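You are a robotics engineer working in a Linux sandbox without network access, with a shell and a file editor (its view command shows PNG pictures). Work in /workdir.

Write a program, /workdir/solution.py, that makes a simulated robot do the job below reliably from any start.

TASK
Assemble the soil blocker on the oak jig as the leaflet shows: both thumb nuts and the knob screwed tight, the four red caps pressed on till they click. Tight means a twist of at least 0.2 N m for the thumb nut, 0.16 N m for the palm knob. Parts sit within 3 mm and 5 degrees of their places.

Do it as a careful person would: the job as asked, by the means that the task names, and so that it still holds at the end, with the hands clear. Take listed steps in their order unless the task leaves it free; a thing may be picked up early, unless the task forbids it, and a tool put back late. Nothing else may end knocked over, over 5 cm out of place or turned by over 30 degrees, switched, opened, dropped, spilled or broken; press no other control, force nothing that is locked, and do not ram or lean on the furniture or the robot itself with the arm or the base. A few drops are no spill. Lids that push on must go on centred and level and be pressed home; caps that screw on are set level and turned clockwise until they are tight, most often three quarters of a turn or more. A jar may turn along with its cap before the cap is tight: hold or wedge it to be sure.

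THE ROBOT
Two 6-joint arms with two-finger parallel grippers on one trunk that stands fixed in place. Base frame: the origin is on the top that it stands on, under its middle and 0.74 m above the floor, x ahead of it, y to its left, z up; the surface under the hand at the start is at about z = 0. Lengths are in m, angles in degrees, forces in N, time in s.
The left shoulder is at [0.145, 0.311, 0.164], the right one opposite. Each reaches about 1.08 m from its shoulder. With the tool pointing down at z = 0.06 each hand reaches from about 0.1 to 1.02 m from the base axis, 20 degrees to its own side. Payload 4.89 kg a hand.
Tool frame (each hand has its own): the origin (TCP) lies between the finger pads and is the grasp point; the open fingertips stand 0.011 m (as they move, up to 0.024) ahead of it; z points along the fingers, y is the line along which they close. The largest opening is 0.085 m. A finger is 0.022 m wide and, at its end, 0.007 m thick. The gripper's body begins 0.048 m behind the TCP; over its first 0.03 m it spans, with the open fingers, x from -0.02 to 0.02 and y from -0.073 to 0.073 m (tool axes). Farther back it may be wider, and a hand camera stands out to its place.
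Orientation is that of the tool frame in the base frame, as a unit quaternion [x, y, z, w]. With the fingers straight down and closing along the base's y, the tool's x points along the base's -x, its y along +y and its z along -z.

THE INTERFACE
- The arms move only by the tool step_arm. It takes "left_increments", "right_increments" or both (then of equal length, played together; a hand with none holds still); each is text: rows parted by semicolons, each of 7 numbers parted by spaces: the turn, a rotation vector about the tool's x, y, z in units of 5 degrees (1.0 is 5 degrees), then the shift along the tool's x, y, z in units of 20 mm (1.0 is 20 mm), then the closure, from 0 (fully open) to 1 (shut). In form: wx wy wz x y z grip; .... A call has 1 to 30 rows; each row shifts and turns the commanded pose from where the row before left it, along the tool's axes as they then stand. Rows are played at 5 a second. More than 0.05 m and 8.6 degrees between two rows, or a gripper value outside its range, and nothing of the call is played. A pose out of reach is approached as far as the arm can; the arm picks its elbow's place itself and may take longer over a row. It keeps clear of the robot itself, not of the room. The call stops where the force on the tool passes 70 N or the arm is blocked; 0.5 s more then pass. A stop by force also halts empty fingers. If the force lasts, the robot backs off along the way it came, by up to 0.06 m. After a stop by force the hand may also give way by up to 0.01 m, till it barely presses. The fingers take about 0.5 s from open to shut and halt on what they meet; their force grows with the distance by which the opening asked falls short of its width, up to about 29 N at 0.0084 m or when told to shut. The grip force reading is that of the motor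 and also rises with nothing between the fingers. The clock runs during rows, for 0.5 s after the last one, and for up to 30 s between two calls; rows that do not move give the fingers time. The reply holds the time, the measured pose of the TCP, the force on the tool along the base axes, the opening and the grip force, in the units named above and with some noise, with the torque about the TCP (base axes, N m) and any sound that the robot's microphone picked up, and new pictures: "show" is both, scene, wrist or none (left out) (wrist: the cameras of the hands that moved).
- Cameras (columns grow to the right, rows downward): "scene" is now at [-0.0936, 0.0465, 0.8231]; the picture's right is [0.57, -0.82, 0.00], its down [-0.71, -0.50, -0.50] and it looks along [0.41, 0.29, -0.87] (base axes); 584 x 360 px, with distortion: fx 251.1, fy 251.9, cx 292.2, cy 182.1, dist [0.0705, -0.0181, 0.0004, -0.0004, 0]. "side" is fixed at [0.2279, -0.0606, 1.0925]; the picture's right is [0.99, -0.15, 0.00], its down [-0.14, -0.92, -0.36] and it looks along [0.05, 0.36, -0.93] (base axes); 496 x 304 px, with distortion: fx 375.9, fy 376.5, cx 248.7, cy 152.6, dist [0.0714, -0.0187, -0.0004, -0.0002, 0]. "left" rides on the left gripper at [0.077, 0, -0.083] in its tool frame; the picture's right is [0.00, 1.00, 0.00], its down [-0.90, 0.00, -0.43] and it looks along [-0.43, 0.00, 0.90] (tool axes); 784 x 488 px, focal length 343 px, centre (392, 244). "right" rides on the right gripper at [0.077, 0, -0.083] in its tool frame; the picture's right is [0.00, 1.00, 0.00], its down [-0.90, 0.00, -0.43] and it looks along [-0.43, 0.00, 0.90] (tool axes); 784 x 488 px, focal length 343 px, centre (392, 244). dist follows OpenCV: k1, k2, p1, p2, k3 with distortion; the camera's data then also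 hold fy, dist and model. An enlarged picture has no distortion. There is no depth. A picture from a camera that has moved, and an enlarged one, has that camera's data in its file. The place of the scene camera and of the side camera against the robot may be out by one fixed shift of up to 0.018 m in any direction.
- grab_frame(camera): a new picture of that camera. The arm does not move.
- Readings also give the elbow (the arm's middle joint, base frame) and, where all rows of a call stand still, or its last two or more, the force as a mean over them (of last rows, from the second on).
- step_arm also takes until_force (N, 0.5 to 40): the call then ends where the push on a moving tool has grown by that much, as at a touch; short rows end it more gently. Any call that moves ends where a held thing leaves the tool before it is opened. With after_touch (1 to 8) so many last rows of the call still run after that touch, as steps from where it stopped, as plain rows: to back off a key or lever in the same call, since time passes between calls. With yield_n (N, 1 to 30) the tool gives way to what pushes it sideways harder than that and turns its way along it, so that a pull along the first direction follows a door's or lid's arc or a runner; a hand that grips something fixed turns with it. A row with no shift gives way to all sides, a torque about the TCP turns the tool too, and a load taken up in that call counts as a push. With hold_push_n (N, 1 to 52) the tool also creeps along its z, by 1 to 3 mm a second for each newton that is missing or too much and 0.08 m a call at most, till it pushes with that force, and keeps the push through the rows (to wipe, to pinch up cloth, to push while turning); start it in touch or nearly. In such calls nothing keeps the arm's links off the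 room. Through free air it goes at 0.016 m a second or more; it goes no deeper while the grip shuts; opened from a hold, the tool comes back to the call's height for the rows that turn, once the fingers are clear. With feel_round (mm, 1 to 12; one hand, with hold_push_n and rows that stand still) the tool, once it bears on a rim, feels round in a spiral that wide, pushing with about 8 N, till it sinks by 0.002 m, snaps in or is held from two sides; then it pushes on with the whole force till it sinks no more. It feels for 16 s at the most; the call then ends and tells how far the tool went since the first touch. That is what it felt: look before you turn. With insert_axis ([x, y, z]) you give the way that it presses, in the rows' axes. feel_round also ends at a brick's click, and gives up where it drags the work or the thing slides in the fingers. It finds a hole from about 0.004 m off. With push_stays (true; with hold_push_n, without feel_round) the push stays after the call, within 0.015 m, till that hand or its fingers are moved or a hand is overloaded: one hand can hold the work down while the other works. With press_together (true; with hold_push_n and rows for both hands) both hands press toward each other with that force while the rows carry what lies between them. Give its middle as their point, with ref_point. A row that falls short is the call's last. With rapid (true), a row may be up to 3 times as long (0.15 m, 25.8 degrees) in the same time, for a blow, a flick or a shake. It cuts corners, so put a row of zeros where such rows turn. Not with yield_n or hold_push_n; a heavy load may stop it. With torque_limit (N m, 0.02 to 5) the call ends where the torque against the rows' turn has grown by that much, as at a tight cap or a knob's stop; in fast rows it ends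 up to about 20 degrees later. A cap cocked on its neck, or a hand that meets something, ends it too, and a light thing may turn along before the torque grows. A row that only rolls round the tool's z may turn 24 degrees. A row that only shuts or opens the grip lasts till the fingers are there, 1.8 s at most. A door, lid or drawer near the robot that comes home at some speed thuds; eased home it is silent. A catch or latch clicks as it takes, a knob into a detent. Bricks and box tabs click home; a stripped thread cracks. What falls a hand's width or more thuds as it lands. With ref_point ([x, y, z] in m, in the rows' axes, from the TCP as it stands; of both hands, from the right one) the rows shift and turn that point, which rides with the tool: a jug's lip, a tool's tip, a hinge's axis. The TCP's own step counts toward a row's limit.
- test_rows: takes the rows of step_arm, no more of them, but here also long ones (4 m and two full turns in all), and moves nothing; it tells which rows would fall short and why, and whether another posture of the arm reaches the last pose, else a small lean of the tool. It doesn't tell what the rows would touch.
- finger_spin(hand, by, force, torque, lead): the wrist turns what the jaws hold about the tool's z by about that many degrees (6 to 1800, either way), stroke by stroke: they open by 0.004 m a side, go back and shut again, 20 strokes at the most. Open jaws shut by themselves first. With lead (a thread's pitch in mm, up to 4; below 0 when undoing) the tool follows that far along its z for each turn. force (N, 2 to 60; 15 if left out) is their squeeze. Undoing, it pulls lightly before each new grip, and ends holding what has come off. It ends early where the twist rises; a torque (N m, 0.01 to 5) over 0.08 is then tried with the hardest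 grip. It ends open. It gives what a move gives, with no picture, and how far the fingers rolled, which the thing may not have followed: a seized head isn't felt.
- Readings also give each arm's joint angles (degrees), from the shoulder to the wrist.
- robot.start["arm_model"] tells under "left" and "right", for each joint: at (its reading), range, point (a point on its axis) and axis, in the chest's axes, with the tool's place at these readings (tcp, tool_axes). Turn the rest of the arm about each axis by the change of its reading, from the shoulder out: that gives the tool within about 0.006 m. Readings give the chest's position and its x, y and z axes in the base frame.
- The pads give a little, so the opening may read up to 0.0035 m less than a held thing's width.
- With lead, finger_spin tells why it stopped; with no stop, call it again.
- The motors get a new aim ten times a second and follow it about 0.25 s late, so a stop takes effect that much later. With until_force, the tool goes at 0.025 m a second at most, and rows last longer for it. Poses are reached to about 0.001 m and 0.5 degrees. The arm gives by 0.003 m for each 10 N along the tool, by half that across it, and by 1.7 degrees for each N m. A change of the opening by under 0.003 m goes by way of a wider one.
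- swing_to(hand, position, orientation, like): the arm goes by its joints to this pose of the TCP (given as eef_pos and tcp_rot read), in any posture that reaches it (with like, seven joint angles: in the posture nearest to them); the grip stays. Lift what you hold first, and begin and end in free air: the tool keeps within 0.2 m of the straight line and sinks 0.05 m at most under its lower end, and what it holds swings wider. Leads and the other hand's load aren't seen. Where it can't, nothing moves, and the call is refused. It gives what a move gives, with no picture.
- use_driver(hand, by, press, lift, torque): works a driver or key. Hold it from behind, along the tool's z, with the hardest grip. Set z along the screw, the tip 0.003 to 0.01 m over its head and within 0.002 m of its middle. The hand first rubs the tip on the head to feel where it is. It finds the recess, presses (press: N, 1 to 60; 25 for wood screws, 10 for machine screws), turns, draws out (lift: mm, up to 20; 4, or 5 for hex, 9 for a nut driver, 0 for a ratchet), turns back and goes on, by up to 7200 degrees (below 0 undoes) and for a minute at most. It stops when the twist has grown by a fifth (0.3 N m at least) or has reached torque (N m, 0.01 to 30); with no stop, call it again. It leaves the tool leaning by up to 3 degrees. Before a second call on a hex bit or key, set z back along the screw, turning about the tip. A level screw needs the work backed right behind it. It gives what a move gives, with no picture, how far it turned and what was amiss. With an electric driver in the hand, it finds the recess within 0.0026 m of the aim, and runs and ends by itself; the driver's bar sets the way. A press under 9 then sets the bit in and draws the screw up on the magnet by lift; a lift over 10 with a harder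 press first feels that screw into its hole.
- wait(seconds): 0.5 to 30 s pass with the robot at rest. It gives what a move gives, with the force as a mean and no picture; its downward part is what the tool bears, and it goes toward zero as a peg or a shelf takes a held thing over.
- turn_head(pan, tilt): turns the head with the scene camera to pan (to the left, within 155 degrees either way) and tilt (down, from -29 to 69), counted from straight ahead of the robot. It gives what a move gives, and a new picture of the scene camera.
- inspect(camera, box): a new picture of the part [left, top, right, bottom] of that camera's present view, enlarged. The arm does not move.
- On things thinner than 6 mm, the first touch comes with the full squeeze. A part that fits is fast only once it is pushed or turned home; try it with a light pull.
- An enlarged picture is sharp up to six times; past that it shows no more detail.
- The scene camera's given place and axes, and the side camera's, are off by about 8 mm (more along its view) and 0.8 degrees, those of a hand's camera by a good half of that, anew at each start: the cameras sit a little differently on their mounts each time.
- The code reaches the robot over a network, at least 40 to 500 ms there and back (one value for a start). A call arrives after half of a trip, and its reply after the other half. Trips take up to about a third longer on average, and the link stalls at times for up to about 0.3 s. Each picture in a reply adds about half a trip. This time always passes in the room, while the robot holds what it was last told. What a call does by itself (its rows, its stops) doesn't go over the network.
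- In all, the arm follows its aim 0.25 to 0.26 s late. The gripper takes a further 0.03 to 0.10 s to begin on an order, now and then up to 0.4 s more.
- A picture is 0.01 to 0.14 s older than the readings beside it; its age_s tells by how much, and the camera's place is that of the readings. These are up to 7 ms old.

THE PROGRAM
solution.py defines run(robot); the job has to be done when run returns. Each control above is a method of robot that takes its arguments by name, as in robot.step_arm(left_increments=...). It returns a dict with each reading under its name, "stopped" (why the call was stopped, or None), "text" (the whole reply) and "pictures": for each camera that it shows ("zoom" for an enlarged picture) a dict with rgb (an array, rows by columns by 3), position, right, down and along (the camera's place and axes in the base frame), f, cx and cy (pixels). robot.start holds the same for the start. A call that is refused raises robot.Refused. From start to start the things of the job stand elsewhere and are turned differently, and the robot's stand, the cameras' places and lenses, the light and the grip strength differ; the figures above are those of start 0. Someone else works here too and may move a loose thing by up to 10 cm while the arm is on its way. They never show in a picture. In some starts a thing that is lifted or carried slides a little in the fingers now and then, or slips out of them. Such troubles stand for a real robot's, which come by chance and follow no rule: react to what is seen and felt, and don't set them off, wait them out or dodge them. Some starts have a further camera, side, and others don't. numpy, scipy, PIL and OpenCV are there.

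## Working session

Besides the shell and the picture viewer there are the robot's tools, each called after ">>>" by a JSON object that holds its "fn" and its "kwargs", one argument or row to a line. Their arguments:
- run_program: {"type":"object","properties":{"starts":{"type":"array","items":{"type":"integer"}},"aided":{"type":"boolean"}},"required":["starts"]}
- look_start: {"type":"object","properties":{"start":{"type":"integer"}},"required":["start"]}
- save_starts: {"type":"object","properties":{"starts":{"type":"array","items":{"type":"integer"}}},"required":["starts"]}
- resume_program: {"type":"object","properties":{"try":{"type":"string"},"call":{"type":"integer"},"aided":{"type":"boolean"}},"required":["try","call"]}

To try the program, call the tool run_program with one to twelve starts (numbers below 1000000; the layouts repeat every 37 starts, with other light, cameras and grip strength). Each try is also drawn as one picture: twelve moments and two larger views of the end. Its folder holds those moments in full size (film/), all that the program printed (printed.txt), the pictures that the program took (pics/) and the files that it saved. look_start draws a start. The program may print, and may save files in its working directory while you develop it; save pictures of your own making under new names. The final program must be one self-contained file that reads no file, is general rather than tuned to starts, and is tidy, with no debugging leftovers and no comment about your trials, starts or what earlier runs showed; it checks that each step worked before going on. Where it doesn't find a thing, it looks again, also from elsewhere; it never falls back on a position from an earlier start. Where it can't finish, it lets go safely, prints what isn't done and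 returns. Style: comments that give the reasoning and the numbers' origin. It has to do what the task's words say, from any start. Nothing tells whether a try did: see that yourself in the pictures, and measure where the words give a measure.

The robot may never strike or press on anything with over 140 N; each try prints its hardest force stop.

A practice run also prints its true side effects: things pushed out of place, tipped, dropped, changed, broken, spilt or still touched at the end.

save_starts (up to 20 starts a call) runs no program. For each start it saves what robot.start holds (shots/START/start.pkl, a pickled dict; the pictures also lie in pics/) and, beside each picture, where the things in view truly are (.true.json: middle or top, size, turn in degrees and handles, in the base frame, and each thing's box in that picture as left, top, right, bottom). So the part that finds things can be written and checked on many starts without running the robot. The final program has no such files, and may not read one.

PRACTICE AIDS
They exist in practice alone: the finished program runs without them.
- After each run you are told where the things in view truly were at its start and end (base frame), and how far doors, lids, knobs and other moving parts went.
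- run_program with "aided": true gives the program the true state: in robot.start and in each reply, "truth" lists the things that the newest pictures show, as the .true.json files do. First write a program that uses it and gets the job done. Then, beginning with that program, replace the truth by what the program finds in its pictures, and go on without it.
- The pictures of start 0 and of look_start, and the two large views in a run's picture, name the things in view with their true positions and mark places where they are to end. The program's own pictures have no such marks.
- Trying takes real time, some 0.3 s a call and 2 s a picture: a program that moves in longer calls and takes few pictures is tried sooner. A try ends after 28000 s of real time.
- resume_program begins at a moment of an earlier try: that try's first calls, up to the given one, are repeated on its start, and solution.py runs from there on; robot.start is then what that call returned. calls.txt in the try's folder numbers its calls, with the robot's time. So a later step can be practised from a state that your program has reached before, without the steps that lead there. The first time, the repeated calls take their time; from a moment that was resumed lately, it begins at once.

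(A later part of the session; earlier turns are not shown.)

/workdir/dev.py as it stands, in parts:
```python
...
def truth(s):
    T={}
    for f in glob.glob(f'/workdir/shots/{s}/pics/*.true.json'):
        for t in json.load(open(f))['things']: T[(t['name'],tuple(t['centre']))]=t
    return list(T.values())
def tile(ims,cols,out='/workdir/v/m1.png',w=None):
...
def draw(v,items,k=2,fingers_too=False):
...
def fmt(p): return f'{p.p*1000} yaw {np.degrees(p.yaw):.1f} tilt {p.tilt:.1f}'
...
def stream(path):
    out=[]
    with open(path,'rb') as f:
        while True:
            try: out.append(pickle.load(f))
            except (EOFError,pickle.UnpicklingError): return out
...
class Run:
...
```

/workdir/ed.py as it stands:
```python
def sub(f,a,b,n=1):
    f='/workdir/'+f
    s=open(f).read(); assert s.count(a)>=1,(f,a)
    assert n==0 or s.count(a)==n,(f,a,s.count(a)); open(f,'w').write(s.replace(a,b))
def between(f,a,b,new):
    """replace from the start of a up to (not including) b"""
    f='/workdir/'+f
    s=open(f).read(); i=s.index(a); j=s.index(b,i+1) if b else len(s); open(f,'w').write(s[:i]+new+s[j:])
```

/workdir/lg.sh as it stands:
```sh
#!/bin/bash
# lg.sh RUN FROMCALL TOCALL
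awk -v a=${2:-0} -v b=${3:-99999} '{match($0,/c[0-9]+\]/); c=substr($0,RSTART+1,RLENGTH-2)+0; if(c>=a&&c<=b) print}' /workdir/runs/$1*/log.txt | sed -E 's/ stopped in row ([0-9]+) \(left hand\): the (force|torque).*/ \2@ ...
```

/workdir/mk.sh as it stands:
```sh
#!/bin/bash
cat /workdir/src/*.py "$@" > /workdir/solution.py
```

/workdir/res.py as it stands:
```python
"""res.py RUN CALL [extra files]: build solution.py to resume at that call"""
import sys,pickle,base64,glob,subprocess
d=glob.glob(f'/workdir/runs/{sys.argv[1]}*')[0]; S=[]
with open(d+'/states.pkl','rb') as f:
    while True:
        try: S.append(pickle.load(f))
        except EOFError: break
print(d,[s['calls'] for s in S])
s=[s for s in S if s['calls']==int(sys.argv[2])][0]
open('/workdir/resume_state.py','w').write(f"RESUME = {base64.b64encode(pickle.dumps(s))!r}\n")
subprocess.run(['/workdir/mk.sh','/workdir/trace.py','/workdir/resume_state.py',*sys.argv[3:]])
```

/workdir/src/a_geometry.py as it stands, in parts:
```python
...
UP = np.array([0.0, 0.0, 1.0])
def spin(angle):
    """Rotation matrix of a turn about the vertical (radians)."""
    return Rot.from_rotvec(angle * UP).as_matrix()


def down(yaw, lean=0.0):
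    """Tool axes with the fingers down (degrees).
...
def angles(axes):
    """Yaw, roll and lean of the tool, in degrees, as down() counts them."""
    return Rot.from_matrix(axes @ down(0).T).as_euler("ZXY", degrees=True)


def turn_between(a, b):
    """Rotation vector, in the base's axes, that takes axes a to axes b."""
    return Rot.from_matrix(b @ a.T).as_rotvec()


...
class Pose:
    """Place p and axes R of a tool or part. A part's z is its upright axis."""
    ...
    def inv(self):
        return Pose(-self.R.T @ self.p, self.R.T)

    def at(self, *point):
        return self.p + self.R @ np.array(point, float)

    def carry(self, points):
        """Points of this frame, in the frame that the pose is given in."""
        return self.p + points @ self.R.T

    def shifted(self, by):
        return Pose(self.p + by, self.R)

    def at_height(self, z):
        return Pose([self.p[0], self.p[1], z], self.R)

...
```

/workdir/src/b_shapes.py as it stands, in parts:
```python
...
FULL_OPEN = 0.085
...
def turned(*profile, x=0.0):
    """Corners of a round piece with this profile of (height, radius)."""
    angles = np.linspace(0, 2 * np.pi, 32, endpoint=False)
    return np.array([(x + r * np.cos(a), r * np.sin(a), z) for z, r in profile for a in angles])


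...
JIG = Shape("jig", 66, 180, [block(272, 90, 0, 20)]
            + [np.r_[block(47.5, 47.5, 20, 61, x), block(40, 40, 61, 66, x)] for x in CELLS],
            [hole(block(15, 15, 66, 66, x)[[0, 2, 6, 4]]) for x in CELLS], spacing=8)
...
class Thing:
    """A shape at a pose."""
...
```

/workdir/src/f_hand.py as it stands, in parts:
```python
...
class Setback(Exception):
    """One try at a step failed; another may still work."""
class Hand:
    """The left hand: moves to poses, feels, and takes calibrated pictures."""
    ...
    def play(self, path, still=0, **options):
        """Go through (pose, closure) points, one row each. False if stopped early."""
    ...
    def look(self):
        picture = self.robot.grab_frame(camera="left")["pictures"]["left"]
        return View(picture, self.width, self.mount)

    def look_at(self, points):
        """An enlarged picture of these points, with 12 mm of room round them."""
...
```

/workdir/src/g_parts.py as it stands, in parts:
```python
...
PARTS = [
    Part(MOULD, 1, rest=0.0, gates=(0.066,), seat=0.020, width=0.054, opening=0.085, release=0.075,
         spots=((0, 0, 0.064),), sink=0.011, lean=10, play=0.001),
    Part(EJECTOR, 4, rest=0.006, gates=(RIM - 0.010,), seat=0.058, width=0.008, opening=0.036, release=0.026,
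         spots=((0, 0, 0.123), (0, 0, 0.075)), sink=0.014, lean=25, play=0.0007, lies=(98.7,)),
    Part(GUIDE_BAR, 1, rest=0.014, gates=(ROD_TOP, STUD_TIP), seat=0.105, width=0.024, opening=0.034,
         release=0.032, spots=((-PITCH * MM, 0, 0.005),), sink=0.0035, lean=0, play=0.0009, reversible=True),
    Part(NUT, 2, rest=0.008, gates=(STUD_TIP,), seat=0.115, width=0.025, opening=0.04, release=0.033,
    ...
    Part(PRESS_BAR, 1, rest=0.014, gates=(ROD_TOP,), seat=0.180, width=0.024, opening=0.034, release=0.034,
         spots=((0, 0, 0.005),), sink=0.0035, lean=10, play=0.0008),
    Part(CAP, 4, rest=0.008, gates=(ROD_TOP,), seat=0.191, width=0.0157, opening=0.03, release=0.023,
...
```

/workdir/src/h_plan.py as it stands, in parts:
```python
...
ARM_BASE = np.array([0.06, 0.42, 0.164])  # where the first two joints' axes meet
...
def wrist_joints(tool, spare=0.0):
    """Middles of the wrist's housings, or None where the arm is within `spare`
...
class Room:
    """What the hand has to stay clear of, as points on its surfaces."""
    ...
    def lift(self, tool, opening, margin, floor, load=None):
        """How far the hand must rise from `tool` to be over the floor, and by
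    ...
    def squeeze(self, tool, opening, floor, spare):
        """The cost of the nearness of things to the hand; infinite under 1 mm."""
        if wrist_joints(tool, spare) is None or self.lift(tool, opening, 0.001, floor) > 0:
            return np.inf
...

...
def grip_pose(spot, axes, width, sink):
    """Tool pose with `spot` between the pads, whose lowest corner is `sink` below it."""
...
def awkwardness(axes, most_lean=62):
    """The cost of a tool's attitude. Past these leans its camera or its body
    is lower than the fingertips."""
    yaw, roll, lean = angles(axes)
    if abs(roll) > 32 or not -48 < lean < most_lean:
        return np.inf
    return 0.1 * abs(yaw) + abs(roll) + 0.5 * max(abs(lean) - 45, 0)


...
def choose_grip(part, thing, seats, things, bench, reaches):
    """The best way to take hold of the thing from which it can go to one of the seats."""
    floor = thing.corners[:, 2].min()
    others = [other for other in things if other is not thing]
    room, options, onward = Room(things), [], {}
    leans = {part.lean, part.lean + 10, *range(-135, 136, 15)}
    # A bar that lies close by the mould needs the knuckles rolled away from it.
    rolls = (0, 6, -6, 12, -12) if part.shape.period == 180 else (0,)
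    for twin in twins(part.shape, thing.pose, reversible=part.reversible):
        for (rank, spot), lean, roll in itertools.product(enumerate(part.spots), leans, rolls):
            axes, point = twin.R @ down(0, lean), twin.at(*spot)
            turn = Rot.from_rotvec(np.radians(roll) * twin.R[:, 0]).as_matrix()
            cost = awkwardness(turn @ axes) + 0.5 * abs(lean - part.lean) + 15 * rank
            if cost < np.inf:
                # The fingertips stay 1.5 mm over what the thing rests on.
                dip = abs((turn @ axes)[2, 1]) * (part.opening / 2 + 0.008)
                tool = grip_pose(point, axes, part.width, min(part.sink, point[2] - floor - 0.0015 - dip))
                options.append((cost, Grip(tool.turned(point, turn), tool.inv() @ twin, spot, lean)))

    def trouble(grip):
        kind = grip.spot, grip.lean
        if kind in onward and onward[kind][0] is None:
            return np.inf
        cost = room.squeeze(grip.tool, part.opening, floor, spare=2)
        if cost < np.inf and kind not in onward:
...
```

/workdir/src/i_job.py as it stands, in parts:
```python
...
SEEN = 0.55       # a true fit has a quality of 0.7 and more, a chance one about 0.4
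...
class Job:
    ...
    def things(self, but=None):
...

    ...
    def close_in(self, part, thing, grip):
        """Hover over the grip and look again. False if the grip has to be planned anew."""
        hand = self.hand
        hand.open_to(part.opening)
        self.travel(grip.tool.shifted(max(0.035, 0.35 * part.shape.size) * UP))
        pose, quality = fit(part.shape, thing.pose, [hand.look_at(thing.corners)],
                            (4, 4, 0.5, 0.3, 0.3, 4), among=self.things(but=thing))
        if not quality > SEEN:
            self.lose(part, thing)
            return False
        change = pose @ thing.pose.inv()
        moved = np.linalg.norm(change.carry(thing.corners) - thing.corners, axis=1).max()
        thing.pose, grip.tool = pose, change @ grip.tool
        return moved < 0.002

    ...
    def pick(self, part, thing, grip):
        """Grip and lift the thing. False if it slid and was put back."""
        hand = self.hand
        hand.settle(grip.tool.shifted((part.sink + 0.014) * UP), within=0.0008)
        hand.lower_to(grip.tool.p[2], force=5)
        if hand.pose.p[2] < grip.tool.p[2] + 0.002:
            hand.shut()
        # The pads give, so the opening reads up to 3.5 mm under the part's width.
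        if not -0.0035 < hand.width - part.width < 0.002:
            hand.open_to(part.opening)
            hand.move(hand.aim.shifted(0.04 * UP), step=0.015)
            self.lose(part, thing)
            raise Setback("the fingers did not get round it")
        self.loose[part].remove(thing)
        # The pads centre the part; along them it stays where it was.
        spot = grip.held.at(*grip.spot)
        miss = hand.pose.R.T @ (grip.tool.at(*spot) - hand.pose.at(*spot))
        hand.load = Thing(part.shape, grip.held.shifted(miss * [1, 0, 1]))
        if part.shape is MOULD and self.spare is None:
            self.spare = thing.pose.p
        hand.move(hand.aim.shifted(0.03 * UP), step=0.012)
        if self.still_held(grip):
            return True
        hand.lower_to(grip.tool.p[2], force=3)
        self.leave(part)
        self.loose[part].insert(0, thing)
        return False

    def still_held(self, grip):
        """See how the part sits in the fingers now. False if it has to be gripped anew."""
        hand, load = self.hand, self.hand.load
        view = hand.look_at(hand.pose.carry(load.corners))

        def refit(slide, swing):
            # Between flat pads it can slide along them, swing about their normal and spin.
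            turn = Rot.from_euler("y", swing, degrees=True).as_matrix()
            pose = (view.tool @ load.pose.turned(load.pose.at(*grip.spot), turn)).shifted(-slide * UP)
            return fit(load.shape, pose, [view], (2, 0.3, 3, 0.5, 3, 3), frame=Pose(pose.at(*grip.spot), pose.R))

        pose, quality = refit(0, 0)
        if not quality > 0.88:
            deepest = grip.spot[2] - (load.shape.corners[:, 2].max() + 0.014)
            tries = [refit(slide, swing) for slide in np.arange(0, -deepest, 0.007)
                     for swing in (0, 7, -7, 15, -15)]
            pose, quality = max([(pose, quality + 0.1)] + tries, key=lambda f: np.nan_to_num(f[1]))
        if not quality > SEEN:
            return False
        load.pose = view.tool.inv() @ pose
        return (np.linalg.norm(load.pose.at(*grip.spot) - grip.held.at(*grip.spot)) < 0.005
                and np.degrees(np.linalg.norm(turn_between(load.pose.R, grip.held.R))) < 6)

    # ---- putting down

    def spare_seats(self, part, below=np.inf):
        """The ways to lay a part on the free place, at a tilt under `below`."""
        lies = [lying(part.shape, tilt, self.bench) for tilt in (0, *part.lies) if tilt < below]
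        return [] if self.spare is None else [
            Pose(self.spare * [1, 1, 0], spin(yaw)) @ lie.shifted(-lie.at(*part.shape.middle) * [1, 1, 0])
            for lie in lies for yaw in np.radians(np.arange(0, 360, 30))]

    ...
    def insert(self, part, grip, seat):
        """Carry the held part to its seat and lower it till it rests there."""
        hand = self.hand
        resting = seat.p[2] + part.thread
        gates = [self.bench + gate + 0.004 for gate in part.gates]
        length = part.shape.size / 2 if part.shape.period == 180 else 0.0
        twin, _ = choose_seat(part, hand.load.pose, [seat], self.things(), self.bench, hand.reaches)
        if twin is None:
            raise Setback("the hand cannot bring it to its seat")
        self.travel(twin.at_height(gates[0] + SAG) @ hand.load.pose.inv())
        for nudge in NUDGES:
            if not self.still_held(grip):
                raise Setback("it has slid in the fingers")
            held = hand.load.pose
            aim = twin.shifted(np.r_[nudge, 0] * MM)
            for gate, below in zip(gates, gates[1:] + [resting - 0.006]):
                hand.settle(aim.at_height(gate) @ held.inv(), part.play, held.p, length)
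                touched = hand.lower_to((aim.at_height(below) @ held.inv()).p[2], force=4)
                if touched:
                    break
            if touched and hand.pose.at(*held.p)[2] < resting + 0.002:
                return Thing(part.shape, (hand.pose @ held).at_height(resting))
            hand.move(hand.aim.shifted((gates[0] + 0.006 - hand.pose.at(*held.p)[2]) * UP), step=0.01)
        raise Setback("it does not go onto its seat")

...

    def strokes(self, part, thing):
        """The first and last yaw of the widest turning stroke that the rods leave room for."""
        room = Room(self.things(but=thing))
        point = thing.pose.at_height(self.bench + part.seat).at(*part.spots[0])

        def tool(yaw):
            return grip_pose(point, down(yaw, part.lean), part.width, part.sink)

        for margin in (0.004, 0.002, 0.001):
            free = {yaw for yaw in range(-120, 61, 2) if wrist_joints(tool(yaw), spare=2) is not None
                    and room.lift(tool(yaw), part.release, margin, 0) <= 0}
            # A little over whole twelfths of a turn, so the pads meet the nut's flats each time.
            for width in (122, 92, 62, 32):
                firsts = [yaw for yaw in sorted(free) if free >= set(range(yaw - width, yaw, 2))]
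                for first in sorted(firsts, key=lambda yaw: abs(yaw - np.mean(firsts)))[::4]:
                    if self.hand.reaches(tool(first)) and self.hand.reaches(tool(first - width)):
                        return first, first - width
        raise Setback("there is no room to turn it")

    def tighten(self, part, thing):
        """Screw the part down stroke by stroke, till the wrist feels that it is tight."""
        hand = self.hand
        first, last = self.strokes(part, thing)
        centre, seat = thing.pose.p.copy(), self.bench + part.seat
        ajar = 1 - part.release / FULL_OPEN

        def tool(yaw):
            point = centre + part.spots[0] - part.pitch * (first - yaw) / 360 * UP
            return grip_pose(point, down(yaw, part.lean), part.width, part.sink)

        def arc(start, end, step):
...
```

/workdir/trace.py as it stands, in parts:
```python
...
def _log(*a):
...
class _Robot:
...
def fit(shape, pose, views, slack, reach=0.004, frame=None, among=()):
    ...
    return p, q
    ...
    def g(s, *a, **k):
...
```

View /workdir/v/m1.png

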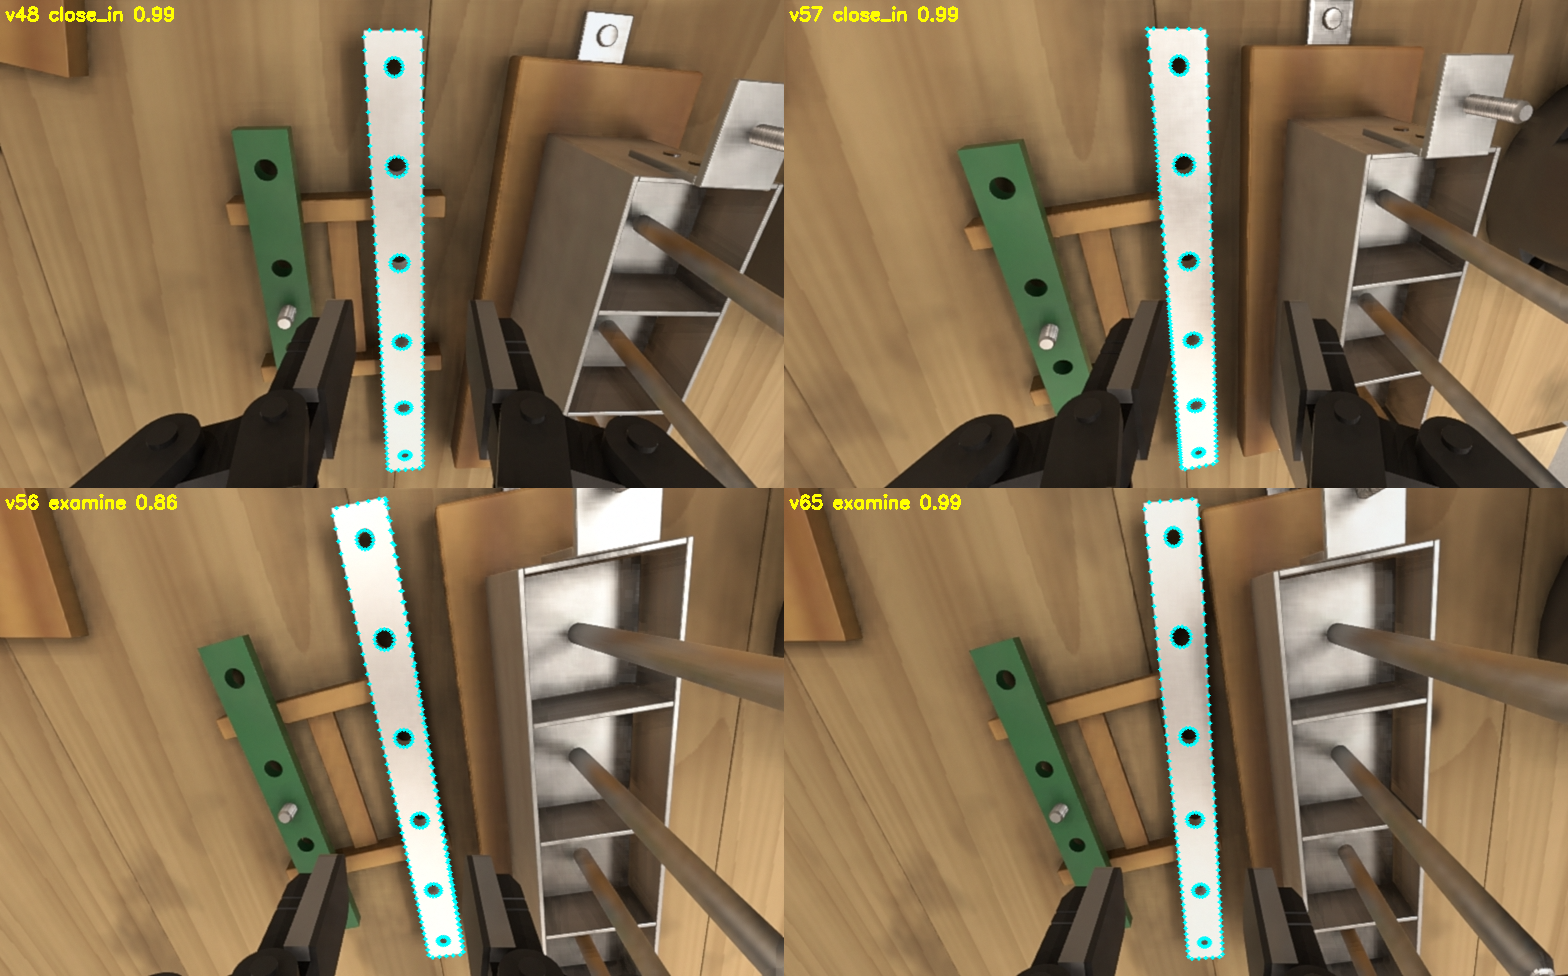

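```bash
cd /workdir; python - <<'E'
from ed import *
J='src/i_job.py'
between(J,'    def still_held(','    # ---- putting down','''    def still_held(self, grip):
        """See how the part sits in the fingers now. False if it has to be gripped anew."""
        hand, load = self.hand, self.hand.load
        view = hand.look_at(hand.pose.carry(load.corners))
        pivot = grip.held.at(*grip.spot)

        def refit(slide, swing):
            # Between flat pads it can slide along them, swing about their normal and spin.
            held = grip.held.turned(pivot, Rot.from_euler("y", swing, degrees=True).as_matrix())
            pose = (view.tool @ held).shifted(-slide * UP)
            return fit(load.shape, pose, [view], (2, 0.3, 3 if slide else 0.5, 0.5, 3, 3),
                       frame=Pose(pose.at(*grip.spot), pose.R))

        pose, quality = refit(0, 0)
        if not quality > 0.88:
            tries = [refit(slide, swing) for slide in (0, 0.004, 0.01, 0.016, 0.022, 0.028)
                     for swing in (0, 7, -7, 15, -15) if slide < load.shape.size / 2]
            pose, quality = max([(pose, quality + 0.1)] + tries, key=lambda f: np.nan_to_num(f[1]))
        if not quality > SEEN:
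            return False
        load.pose = view.tool.inv() @ pose
        return (np.linalg.norm(load.pose.at(*grip.spot) - pivot) < 0.005
                and np.degrees(np.linalg.norm(turn_between(load.pose.R, grip.held.R))) < 6)

''')
sub(J,'''        hand.load = Thing(part.shape, grip.held.shifted(miss * [1, 0, 1]))
''','''        grip.held = grip.held.shifted(miss * [1, 0, 1])
        hand.load = Thing(part.shape, grip.held)
''')
sub(J,'''            if touched and hand.pose.at(*held.p)[2] < resting + 0.002:
''','''            # What is caught at a gate stops at least 4 mm too high.
            if touched and hand.pose.at(*held.p)[2] < min(resting + 0.004, (resting + gates[-1] - 0.004) / 2):
''')
E
cat > x1.py <<'E'
_shut = Hand.shut
def _sx(s):
    _log('  before shut', s.pose.p*1000, angles(s.pose.R), s.width, s.force, 'bias', s.bias*1000); s.look()
    for w in (0.029,0.024,0.02):
        s.play([(s.aim, 1-w/FULL_OPEN)]); s.look(); _log('  closing', s.pose.p*1000, s.width, s.force, [t for t in _S['truth'] if t['name']=='guide bar'][0])
    _shut(s); _log('  after shut', s.pose.p*1000, s.width, s.force); s.look(); raise Exception('stop')
Hand.shut = _sx
E
python res.py 033_start0 186 x1.py
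```

```text
/workdir/runs/033_start0 [19, 41, 63, 96, 140, 164, 186, 198, 234, 271, 329, 393, 396, 397]
```

>>> {"fn": "resume_program", "kwargs": {
  "try": "033_start0",
  "call": 186,
  "aided": true
}}

```text
start 0: the program crashed; ended at 381 s after 17 calls; force stops 0; side effects: sb bridge is still touched; picture: runs/034_start0/film.png
truly, at the start (base frame, m): four-cell mould middle [0.494, 0.533, 0.053], turned -89.0 degrees; guide bar middle [0.354, 0.464, 0.019], turned -85.0 degrees; press bar middle [0.414, 0.468, 0.025], turned -85.0 degrees; ejector middle [0.529, 0.319, 0.077], turned -100.0 degrees; spring middle [0.328, 0.198, 0.041], turned 81.0 degrees; ejector middle [0.608, 0.305, 0.077], turned -100.0 degrees; spring middle [0.318, 0.135, 0.041], turned 81.0 degrees; ejector middle [0.515, 0.24, 0.077], turned -100.0 degrees; spring middle [0.384, 0.189, 0.041], turned 81.0 degrees; ejector middle [0.594, 0.226, 0.077], turned -100.0 degrees; spring middle [0.374, 0.126, 0.041], turned 81.0 degrees; push cap middle [0.215, 0.216, 0.016], turned 81.0 degrees; push cap middle [0.205, 0.152, 0.016], turned 81.0 degrees; push cap middle [0.271, 0.207, 0.016], turned 81.0 degrees; push cap middle [0.261, 0.143, 0.016], turned 81.0 degrees; thumb nut middle [0.159, 0.224, 0.015], turned 81.0 degrees
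truly, at the end (base frame, m): four-cell mould middle [0.262, 0.471, 0.073], turned -90.0 degrees; guide bar middle [0.354, 0.464, 0.019], turned -85.0 degrees; press bar middle [0.414, 0.468, 0.025], turned -85.0 degrees; ejector middle [0.261, 0.497, 0.129], turned -90.0 degrees; spring middle [0.328, 0.198, 0.041], turned 81.0 degrees; ejector middle [0.262, 0.394, 0.129], turned -180.0 degrees; spring middle [0.318, 0.135, 0.041], turned 81.0 degrees; ejector middle [0.264, 0.548, 0.129], turned -91.0 degrees; spring middle [0.384, 0.189, 0.041], turned 81.0 degrees; ejector middle [0.263, 0.445, 0.129], turned 180.0 degrees; spring middle [0.374, 0.126, 0.041], turned 81.0 degrees; push cap middle [0.215, 0.216, 0.016], turned 81.0 degrees; push cap middle [0.205, 0.152, 0.016], turned 81.0 degrees; push cap middle [0.271, 0.207, 0.016], turned 81.0 degrees; push cap middle [0.261, 0.143, 0.016], turned 81.0 degrees; thumb nut middle [0.159, 0.224, 0.015], turned 81.0 degrees
Traceback (most recent call last):
  File "solution.py", line 1561, in run
    _run(_Robot(robot)); _log('end', 'cpu', time.process_time())
    ~~~~^^^^^^^^^^^^^^^
  File "solution.py", line 1453, in run
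    job.assemble()
    ~~~~~~~~~~~~^^
  File "solution.py", line 1437, in assemble
    self.step(part, k)
    ~~~~~~~~~^^^^^^^^^
  File "solution.py", line 1544, in _st
    return _step(s, part, k)
  File "solution.py", line 1509, in g
    try: r = f(s, *a, **k)
             ~^^^^^^^^^^^^
  File "solution.py", line 1409, in step
    self.fit_part(part, k)
    ~~~~~~~~~~~~~^^^^^^^^^
  File "solution.py", line 1316, in fit_part
    grip = self.take(part, seat)
  File "solution.py", line 1133, in take
    if self.close_in(part, thing, grip) and self.pick(part, thing, grip):
                                            ~~~~~~~~~^^^^^^^^^^^^^^^^^^^
  File "solution.py", line 1509, in g
    try: r = f(s, *a, **k)
             ~^^^^^^^^^^^^
  File "solution.py", line 1164, in pick
    hand.shut()
    ~~~~~~~~~^^
  File "solution.py", line 1568, in _sx
    _shut(s); _log('  after shut', s.pose.p*1000, s.width, s.force); s.look(); raise Exception('stop')
                                                                               ^^^^^^^^^^^^^^^^^^^^^^^
Exception: stop
```

```bash
cd /workdir; ls -d runs/034*; W=330 ./lg.sh 034; python -c "
from dev import *
R=Run('034'); n=len(R.raw); tile([draw(R.view(k),[],k=1)[150:,200:600] for k in range(n-5,n)],3)"
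```

```text
runs/034_start0
[ 0 c186] step guide bar 0
[ 0 c187] fit measure mould v0 q0.86 [262.1 470.3 20.5] y-90.2 t0.0 d[-0.2 0.1 -0.5] true [262. 471. 73.] foot 20 y-90.0 t0
[ 369 c192] fit close_in guide bar v1 q0.99 [354.1 462.7 15.6] y94.7 t0.1 d[-0.1 -0.1 0.6] true [354. 464. 19.] foot 14 y-85.0 t0
[ 369 c192] pick guide bar
[ 374 c194] before shut [358.2 412.2 42.5] [94.6 -0.1 -0.1] 0.034 [0.2 0. 0. ] bias [-0.2 -0.6 1. ]
[ 376 c197] closing [358.1 412.1 42.6] 0.029 [0. 0.1 0. ] {'name': 'guide bar', 'centre': [0.354, 0.464, 0.019], 'size': [0.268, 0.024, 0.01], 'yaw': -85.0, 'tilt': 0, 'foot_top_z': [0.014, 0.024]}
[ 377 c199] closing [358.1 412.1 42.6] 0.0241 [-0. -0.1 0.2] {'name': 'guide bar', 'centre': [0.354, 0.464, 0.019], 'size': [0.268, 0.024, 0.01], 'yaw': -85.0, 'tilt': 0, 'foot_top_z': [0.014, 0.024]}
[ 379 c201] closing [358.1 412.1 42.6] 0.0241 [-0.1 -0.1 0.2] {'name': 'guide bar', 'centre': [0.354, 0.464, 0.019], 'size': [0.268, 0.024, 0.01], 'yaw': -85.0, 'tilt': 0, 'foot_top_z': [0.014, 0.024]}
[ 381 c202] after shut [358.1 412.1 42.6] 0.0241 [ 0.1 0. -0.1]
[ 381 c203] ! pick Exception('stop')
[ 381 c203] ! step Exception('stop')
```

View /workdir/v/m1.png

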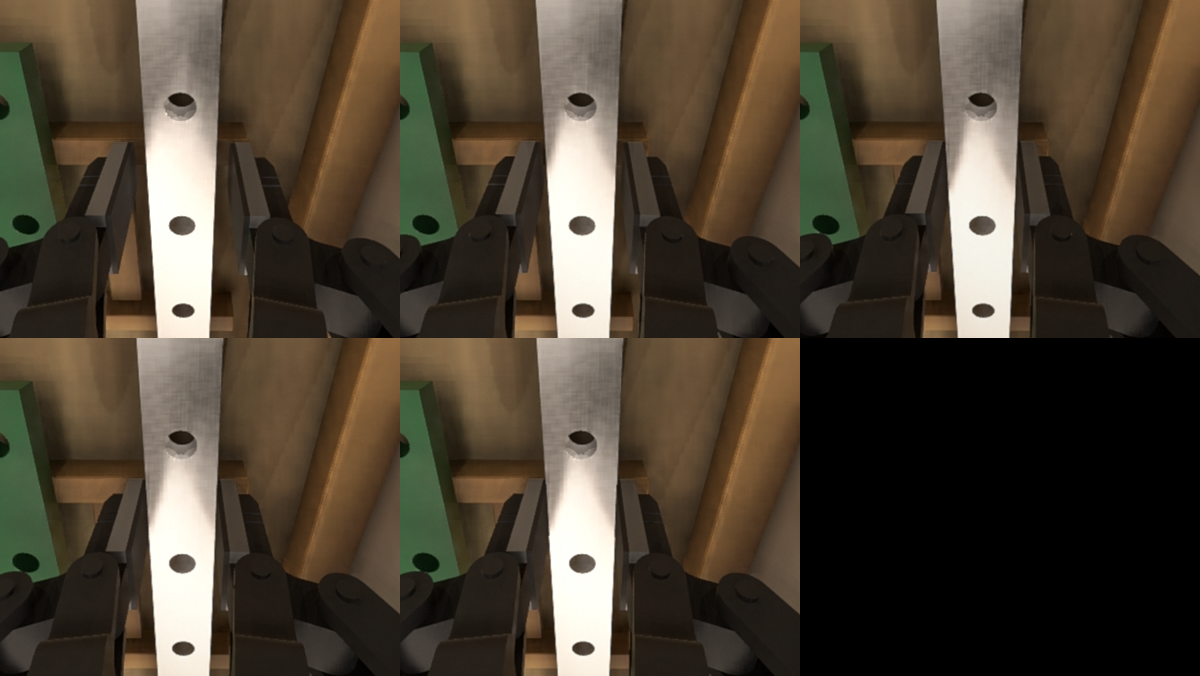

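```bash
cd /workdir; ./lg.sh 033_start2 168 178; cat >> dev.py <<'E'
class FakeHand:
    def reaches(s,*a): return True
def job_at(run,call=None):
    S=stream(glob.glob(f'/workdir/runs/{run}*')[0]+'/states.pkl')
    d=S[-1] if call is None else [s for s in S if s['calls']==call][0]
    s=Job.__new__(Job); s.hand=FakeHand()
    s.bench, s.jig, s.spare, s.last_seen = d['bench'], Thing(JIG, Pose(*d['jig'])), d['spare'], d['last_seen']
    s.loose={p:[Thing(p.shape, Pose(*q)) for q in d['loose'][i]] for i,p in enumerate(PARTS)}
    s.fitted={p:[Thing(p.shape, Pose(*q)) for q in d['fitted'][i]] for i,p in enumerate(PARTS)}
    s.done={p:d['done'][i] for i,p in enumerate(PARTS)}
    return s
def heading(tool):
    x,y,_=tool.at(0,0,-0.242)-ARM_BASE
    return np.degrees(np.arctan2(y, x) + np.arcsin(0.134 / max(np.hypot(x, y), 0.134)))
E
cat > t22.py <<'E'
from dev import *
J=job_at('033_start2'); part=PARTS[3]; th=J.fitted[part][0]; print(fmt(th.pose))
for y in (None,0.3505):
  if y: th.pose.p[1]=y
  room=Room(J.things(but=th)); point=th.pose.at_height(J.bench+part.seat).at(*part.spots[0])
  for lean in (35,45,55,62):
    L=[]
    for yaw in range(-100,101,8):
        t=grip_pose(point,down(yaw,lean),part.width,part.sink)
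        m=next((m for m in (6,4,3,2,1,0) if room.lift(t,part.release,m/1000,0)<=0),'x') if wrist_joints(t) is not None else '-'
        L.append(f'{yaw}:{heading(t):.0f}/{m}')
    print(lean,*L)
E
python t22.py
```

```text
[ 328 c168] fit refit thumb nut v41 q0.94 [261. 590.3 149. ] y-0.4 t0.5 d[ 0.2 0. -0.5] true [172. 232. 15.] foot 8 y71.0 t0
[ 328 c168] held True slid [-0.7 0. 0.5] turn [ 0. -0.7 -0.2]
[ 340 c177] step: [272.7 590.3 147.3] [-0.5, 0.7, 0.5] 0.024 force@5
[ 340 c177] settle 0.9,-0.1,-0.05 -0.1,-0.6,-0.05 -0.4,-0.9,-0.05 -0.7,-0.0,-0.05 -0.5,0.7,-0.05 -0.5,0.7,-0.05 -0.9,0.5,-0.05
[ 340 c177] -> tool [ 0.3 -0. 45.6] off [-0.4 0.1 -0.1] click False
[261.36 591.01 121.68] yaw -1.1 tilt 0.0
35 -100:58/- -92:50/- -84:45/x -76:42/x -68:40/x -60:38/x -52:38/x -44:38/x -36:39/x -28:40/x -20:42/x -12:44/x -4:46/x 4:48/1 12:50/- 20:53/- 28:55/- 36:58/- 44:61/- 52:64/- 60:67/- 68:70/- 76:73/- 84:76/- 92:79/- 100:83/-
45 -100:50/- -92:40/x -84:35/x -76:32/x -68:31/x -60:30/x -52:30/x -44:31/x -36:33/x -28:35/x -20:37/x -12:39/x -4:41/2 4:44/2 12:47/2 20:50/- 28:53/- 36:56/- 44:59/- 52:63/- 60:66/- 68:70/- 76:73/- 84:77/- 92:80/- 100:84/-
55 -100:39/x -92:30/x -84:26/x -76:24/x -68:23/x -60:23/x -52:24/x -44:26/x -36:28/x -28:30/x -20:33/0 -12:35/2 -4:38/2 4:41/2 12:45/2 20:48/2 28:51/- 36:55/- 44:58/- 52:62/- 60:66/- 68:69/- 76:73/- 84:77/- 92:81/- 100:85/-
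62 -100:32/x -92:24/x -84:21/x -76:19/x -68:19/x -60:20/x -52:21/x -44:23/x -36:25/x -28:28/0 -20:31/2 -12:34/2 -4:37/2 4:40/2 12:43/2 20:47/2 28:50/- 36:54/- 44:58/- 52:62/- 60:65/- 68:69/- 76:73/- 84:78/- 92:82/- 100:86/-
35 -100:-21/3 -92:-20/4 -84:-18/4 -76:-16/3 -68:-14/3 -60:-12/4 -52:-9/4 -44:-7/2 -36:-4/2 -28:-1/2 -20:3/2 -12:6/2 -4:9/0 4:13/x 12:16/x 20:20/x 28:24/x 36:28/x 44:32/x 52:36/x 60:40/x 68:45/x 76:50/- 84:55/- 92:60/- 100:67/-
45 -100:-29/3 -92:-27/4 -84:-25/4 -76:-22/3 -68:-19/3 -60:-17/4 -52:-13/3 -44:-10/2 -36:-7/1 -28:-3/3 -20:0/2 -12:4/2 -4:8/2 4:12/2 12:16/x 20:20/x 28:24/x 36:29/x 44:33/x 52:38/x 60:43/x 68:48/x 76:54/- 84:60/- 92:66/- 100:74/-
55 -100:-35/3 -92:-32/4 -84:-30/4 -76:-26/3 -68:-23/3 -60:-20/4 -52:-16/3 -44:-13/2 -36:-9/1 -28:-5/2 -20:-1/2 -12:3/2 -4:7/2 4:11/2 12:16/2 20:20/0 28:25/x 36:29/x 44:34/x 52:39/x 60:45/x 68:50/- 76:56/- 84:63/- 92:70/- 100:79/-
62 -100:-38/3 -92:-35/4 -84:-32/4 -76:-29/3 -68:-25/3 -60:-22/3 -52:-18/3 -44:-14/2 -36:-10/1 -28:-6/2 -20:-2/2 -12:2/2 -4:7/2 4:11/2 12:15/2 20:20/2 28:25/0 36:30/x 44:35/x 52:40/x 60:45/x 68:51/- 76:58/- 84:64/- 92:72/- 100:81/-
```

```bash
cd /workdir; python - <<'E'
from ed import *
J='src/i_job.py'
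between(J,'    def strokes(','    def tighten(','''    def strokes(self, part, thing):
        """The lean, and the first and last yaw, of the widest turning stroke
        that the rods leave room for."""
        room = Room(self.things(but=thing))
        point = thing.pose.at_height(self.bench + part.seat).at(*part.spots[0])

        def tool(yaw, lean):
            return grip_pose(point, down(yaw, lean), part.width, part.sink)

        @functools.lru_cache(maxsize=None)
        def free(yaw, lean, margin):
            return (wrist_joints(tool(yaw, lean), spare=0.5) is not None
                    and room.lift(tool(yaw, lean), part.release, margin, 0) <= 0)

        # A little over whole twelfths of a turn, so the pads meet the nut's flats each time.
        for margin, width, lean in itertools.product((0.002, 0.001), (122, 92, 62, 32),
                                                     part.lean + np.array([0, 10, 17])):
            firsts = [first for first in range(-90, 61, 2)
                      if all(free(yaw, lean, margin) for yaw in range(first - width, first + 1, 2))]
            for first in sorted(firsts, key=lambda yaw: abs(yaw - np.mean(firsts)))[::4]:
                if all(self.hand.reaches(tool(yaw, lean)) for yaw in (first, first - width)):
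                    return lean, first, first - width
        raise Setback("there is no room to turn it")

''')
sub(J,'first, last = self.strokes(part, thing)','lean, first, last = self.strokes(part, thing)')
sub(J,'return grip_pose(point, down(yaw, part.lean), part.width, part.sink)','return grip_pose(point, down(yaw, lean), part.width, part.sink)')
sub(J,'(4, 4, 0.5, 0.3, 0.3, 4)','(4, 4, 0.1, 0.3, 0.3, 4)')
H='src/h_plan.py'
sub(H,'rolls = (0, 6, -6, 12, -12) if part.shape.period == 180 else (0,)','rolls = range(-12, 13, 3) if part.shape.period == 180 else (0,)')
sub(H,'''                # The fingertips stay 1.5 mm over what the thing rests on.
                dip = abs((turn @ axes)[2, 1]) * (part.opening / 2 + 0.008)
                tool = grip_pose(point, axes, part.width, min(part.sink, point[2] - floor - 0.0015 - dip))''','''                # The lower fingertip stays just over what the thing rests on.
                dip = abs((turn @ axes)[2, 1]) * (part.width / 2 + 0.008)
                tool = grip_pose(point, axes, part.width, min(part.sink, point[2] - floor - 0.0007 - dip))''')
sub(H,'0.1 * abs(yaw) + abs(roll) +','0.1 * abs(yaw) + 1.5 * abs(roll) +')
sub('src/g_parts.py','sink=0.0035, lean=0,','sink=0.0045, lean=0,')
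sub('src/g_parts.py','sink=0.0035, lean=10,','sink=0.0045, lean=10,')
E
cat > t23.py <<'E'
from dev import *
J=job_at('033_start2'); part=PARTS[3]; th=J.fitted[part][0]
t=time.time(); print(J.strokes(part,th),time.time()-t); th.pose.p[1]=0.3505; print(J.strokes(part,th),time.time()-t)
J=job_at('033_start0',186); part=PARTS[2]
seat=J.fitted[PARTS[0]][0].pose.at_height(0.106)
for s in range(20):
    T={t['name']:t for t in truth(s)}; L=[]
    for nm,pi in (('guide bar',2),('press bar',5)):
        t=T[nm]; J.loose[PARTS[pi]]=[Thing(PARTS[pi].shape,Pose([*t['centre'][:2],0.015],spin(np.radians(t['yaw']))))]
    th=J.loose[part][0]; g=choose_grip(part,th,[seat],J.things(),J.bench,lambda *a:True)
    print(s,th.pose.p[:2]*1000,g and angles(g.tool.R),g and Room(J.things()).squeeze(g.tool,part.opening,0.015,2),end=' | ')
E
python t23.py
```

```text
(np.int64(55), 16, -16) 6.2948384284973145
(np.int64(45), -52, -144) 9.292614936828613
0 [354. 464.] [95.  3.  0.] 4 | 1 [371. 505.] [92.  0.  0.] 0 | 2 [370. 515.] [84.  0.  0.] 0 | 3 [365. 478.] [92.  0.  0.] 0 | 4 [392. 530.] [99.  0.  0.] 0 | 5 [375. 502.] [84.  0.  0.] 0 | 6 [361. 472.] [95.  0.  0.] 0 | 7 [363. 470.] [90.  0.  0.] 0 | 8 [351. 517.] [90.  6.  0.] 4 | 9 [373. 458.] [93.  0.  0.] 0 | 10 [373. 510.] [79.  0.  0.] 0 | 11 [395. 505.] [95.  0.  0.] 0 | 12 [388. 473.] [92.  0.  0.] 0 | 13 [377. 532.] [84.  0.  0.] 0 | 14 [355. 500.] [86.  6. -0.] 4 | 15 [362. 502.] [92.  0.  0.] 0 | 16 [362. 482.] [88.  0.  0.] 4 | 17 [349. 528.] [91.  6.  0.] 4 | 18 [366. 467.] [92.  0.  0.] 0 | 19 [377. 472.] [94.  0.  0.] 0 | 
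```

```bash
cd /workdir; python - <<'E'
from ed import *
sub('src/i_job.py','for first in range(-90, 61, 2)','for first in range(width - 120, 61, 2)')
E
./mk.sh trace.py
```

```text
(no output)
```

>>> {"fn": "run_program", "kwargs": {
  "starts": [0,2,8],
  "aided": true
}}

```text
start 0: the program ran to its end; ended at 880 s after 350 calls; force stops 0; side effects: none; picture: runs/035_start0/film.png
truly, at the start (base frame, m): four-cell mould middle [0.494, 0.533, 0.053], turned -89.0 degrees; guide bar middle [0.354, 0.464, 0.019], turned -85.0 degrees; press bar middle [0.414, 0.468, 0.025], turned -85.0 degrees; ejector middle [0.529, 0.319, 0.077], turned -100.0 degrees; spring middle [0.328, 0.198, 0.041], turned 81.0 degrees; ejector middle [0.608, 0.305, 0.077], turned -100.0 degrees; spring middle [0.318, 0.135, 0.041], turned 81.0 degrees; ejector middle [0.515, 0.24, 0.077], turned -100.0 degrees; spring middle [0.384, 0.189, 0.041], turned 81.0 degrees; ejector middle [0.594, 0.226, 0.077], turned -100.0 degrees; spring middle [0.374, 0.126, 0.041], turned 81.0 degrees; push cap middle [0.215, 0.216, 0.016], turned 81.0 degrees; push cap middle [0.205, 0.152, 0.016], turned 81.0 degrees; push cap middle [0.271, 0.207, 0.016], turned 81.0 degrees; push cap middle [0.261, 0.143, 0.016], turned 81.0 degrees; thumb nut middle [0.159, 0.224, 0.015], turned 81.0 degrees
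truly, at the end (base frame, m): four-cell mould middle [0.263, 0.47, 0.073], turned -90.0 degrees; guide bar middle [0.354, 0.464, 0.019], turned -85.0 degrees; press bar middle [0.414, 0.468, 0.025], turned -85.0 degrees; ejector middle [0.264, 0.496, 0.129], turned -90.0 degrees; spring middle [0.328, 0.198, 0.041], turned 81.0 degrees; ejector middle [0.263, 0.444, 0.129], turned 180.0 degrees; spring middle [0.318, 0.135, 0.041], turned 81.0 degrees; ejector middle [0.264, 0.547, 0.129], turned -90.0 degrees; spring middle [0.384, 0.189, 0.041], turned 81.0 degrees; ejector middle [0.54, 0.152, 0.021], turned 57.0 degrees; spring middle [0.374, 0.126, 0.041], turned 81.0 degrees; push cap middle [0.215, 0.216, 0.016], turned 81.0 degrees; push cap middle [0.205, 0.152, 0.016], turned 81.0 degrees; push cap middle [0.271, 0.207, 0.016], turned 81.0 degrees; push cap middle [0.261, 0.143, 0.016], turned 81.0 degrees; thumb nut middle [0.159, 0.224, 0.015], turned 81.0 degrees
ejector 4: it slipped from the fingers
ejector 4: it was not found
ejector 4: it was not found
ejector 4: it was not found
ejector 4: it was not found
ejector 4: it was not found
ejector 4: it was not found
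ejector 4: it was not found
stopped: too many tries have failed
not done: 1 x ejector
not done: 1 x guide bar
not done: 2 x thumb nut
not done: 4 x spring
not done: 1 x press bar
not done: 4 x cap
not done: 1 x knob

start 2: the program ran to its end; ended at 1973 s after 1165 calls; force stops 0; side effects: none; picture: runs/035_start2/film.png
truly, at the start (base frame, m): four-cell mould middle [0.515, 0.513, 0.053], turned -95.0 degrees; guide bar middle [0.37, 0.515, 0.019], turned -96.0 degrees; press bar middle [0.43, 0.508, 0.025], turned -96.0 degrees; ejector middle [0.492, 0.311, 0.077], turned -90.0 degrees; spring middle [0.334, 0.176, 0.041], turned 71.0 degrees; ejector middle [0.572, 0.31, 0.077], turned -90.0 degrees; spring middle [0.313, 0.116, 0.041], turned 71.0 degrees; ejector middle [0.491, 0.231, 0.077], turned -90.0 degrees; spring middle [0.387, 0.157, 0.041], turned 71.0 degrees; ejector middle [0.571, 0.23, 0.077], turned -90.0 degrees; spring middle [0.367, 0.097, 0.041], turned 71.0 degrees; push cap middle [0.226, 0.213, 0.016], turned 71.0 degrees; push cap middle [0.205, 0.153, 0.016], turned 71.0 degrees; push cap middle [0.28, 0.195, 0.016], turned 71.0 degrees; push cap middle [0.259, 0.134, 0.016], turned 71.0 degrees; thumb nut middle [0.172, 0.232, 0.015], turned 71.0 degrees
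truly, at the end (base frame, m): four-cell mould middle [0.263, 0.47, 0.073], turned -89.0 degrees; guide bar middle [0.263, 0.47, 0.11], turned -89.0 degrees; press bar middle [0.43, 0.508, 0.025], turned -96.0 degrees; ejector middle [0.262, 0.547, 0.129], turned -90.0 degrees; spring middle [0.334, 0.176, 0.041], turned 71.0 degrees; ejector middle [0.263, 0.444, 0.129], turned -90.0 degrees; spring middle [0.313, 0.116, 0.041], turned 71.0 degrees; ejector middle [0.262, 0.496, 0.129], turned -90.0 degrees; spring middle [0.387, 0.157, 0.041], turned 71.0 degrees; ejector middle [0.263, 0.393, 0.129], turned -90.0 degrees; spring middle [0.367, 0.097, 0.041], turned 71.0 degrees; push cap middle [0.226, 0.213, 0.016], turned 71.0 degrees; push cap middle [0.205, 0.153, 0.016], turned 71.0 degrees; push cap middle [0.28, 0.195, 0.016], turned 71.0 degrees; push cap middle [0.259, 0.134, 0.016], turned 71.0 degrees; thumb nut middle [0.514, 0.512, 0.007], turned 171.0 degrees
thumb nut 1: it does not get tight
thumb nut 1: it is not on its seat
thumb nut 1: it lies where the hand cannot take it
thumb nut 1: it does not go onto its seat
thumb nut 1: it does not go onto its seat
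thumb nut 1: it does not go onto its seat
thumb nut 1: it does not go onto its seat
thumb nut 1: it does not go onto its seat
stopped: too many tries have failed
not done: 2 x thumb nut
not done: 4 x spring
not done: 1 x press bar
not done: 4 x cap
not done: 1 x knob

start 8: the program ran to its end; ended at 2663 s after 1597 calls; force stops 0; side effects: none; picture: runs/035_start8/film.png
truly, at the start (base frame, m): four-cell mould middle [0.527, 0.524, 0.053], turned -87.0 degrees; guide bar middle [0.351, 0.517, 0.019], turned -90.0 degrees; press bar middle [0.411, 0.517, 0.025], turned -90.0 degrees; ejector middle [0.451, 0.318, 0.077], turned -94.0 degrees; spring middle [0.432, 0.135, 0.041], turned 90.0 degrees; ejector middle [0.531, 0.313, 0.077], turned -94.0 degrees; spring middle [0.432, 0.071, 0.041], turned 90.0 degrees; ejector middle [0.446, 0.238, 0.077], turned -94.0 degrees; spring middle [0.489, 0.135, 0.041], turned 90.0 degrees; ejector middle [0.526, 0.233, 0.077], turned -94.0 degrees; spring middle [0.489, 0.071, 0.041], turned 90.0 degrees; push cap middle [0.318, 0.135, 0.016], turned 90.0 degrees; push cap middle [0.318, 0.071, 0.016], turned 90.0 degrees; push cap middle [0.375, 0.135, 0.016], turned 90.0 degrees; push cap middle [0.375, 0.071, 0.016], turned 90.0 degrees; thumb nut middle [0.261, 0.135, 0.015], turned 90.0 degrees
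truly, at the end (base frame, m): four-cell mould middle [0.263, 0.469, 0.073], turned -91.0 degrees; guide bar middle [0.263, 0.47, 0.11], turned -91.0 degrees; press bar middle [0.263, 0.469, 0.191], turned -90.0 degrees; ejector middle [0.263, 0.547, 0.129], turned -91.0 degrees; spring middle [0.262, 0.393, 0.147], turned 70.0 degrees; ejector middle [0.262, 0.494, 0.129], turned -91.0 degrees; spring middle [0.263, 0.444, 0.147], turned 90.0 degrees; ejector middle [0.263, 0.444, 0.129], turned -90.0 degrees; spring middle [0.261, 0.494, 0.147], turned 60.0 degrees; ejector middle [0.261, 0.393, 0.129], turned -90.0 degrees; spring middle [0.263, 0.548, 0.147], turned 119.0 degrees; push cap middle [0.261, 0.393, 0.199], turned 90.0 degrees; push cap middle [0.263, 0.547, 0.199], turned 89.0 degrees; push cap middle [0.263, 0.444, 0.199], turned 118.0 degrees; push cap middle [0.262, 0.494, 0.199], turned 59.0 degrees; thumb nut middle [0.265, 0.589, 0.122], turned 127.0 degrees
thumb nut 2: it does not get tight
knob 1: it has slid in the fingers
knob 1: it has slid in the fingers
knob 1: it is not on its seat
knob 1: it lies where the hand cannot take it
knob 1: it lies where the hand cannot take it
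knob 1: it lies where the hand cannot take it
knob 1: it lies where the hand cannot take it
knob 1: it lies where the hand cannot take it
stopped: too many tries have failed
not done: 1 x knob
```

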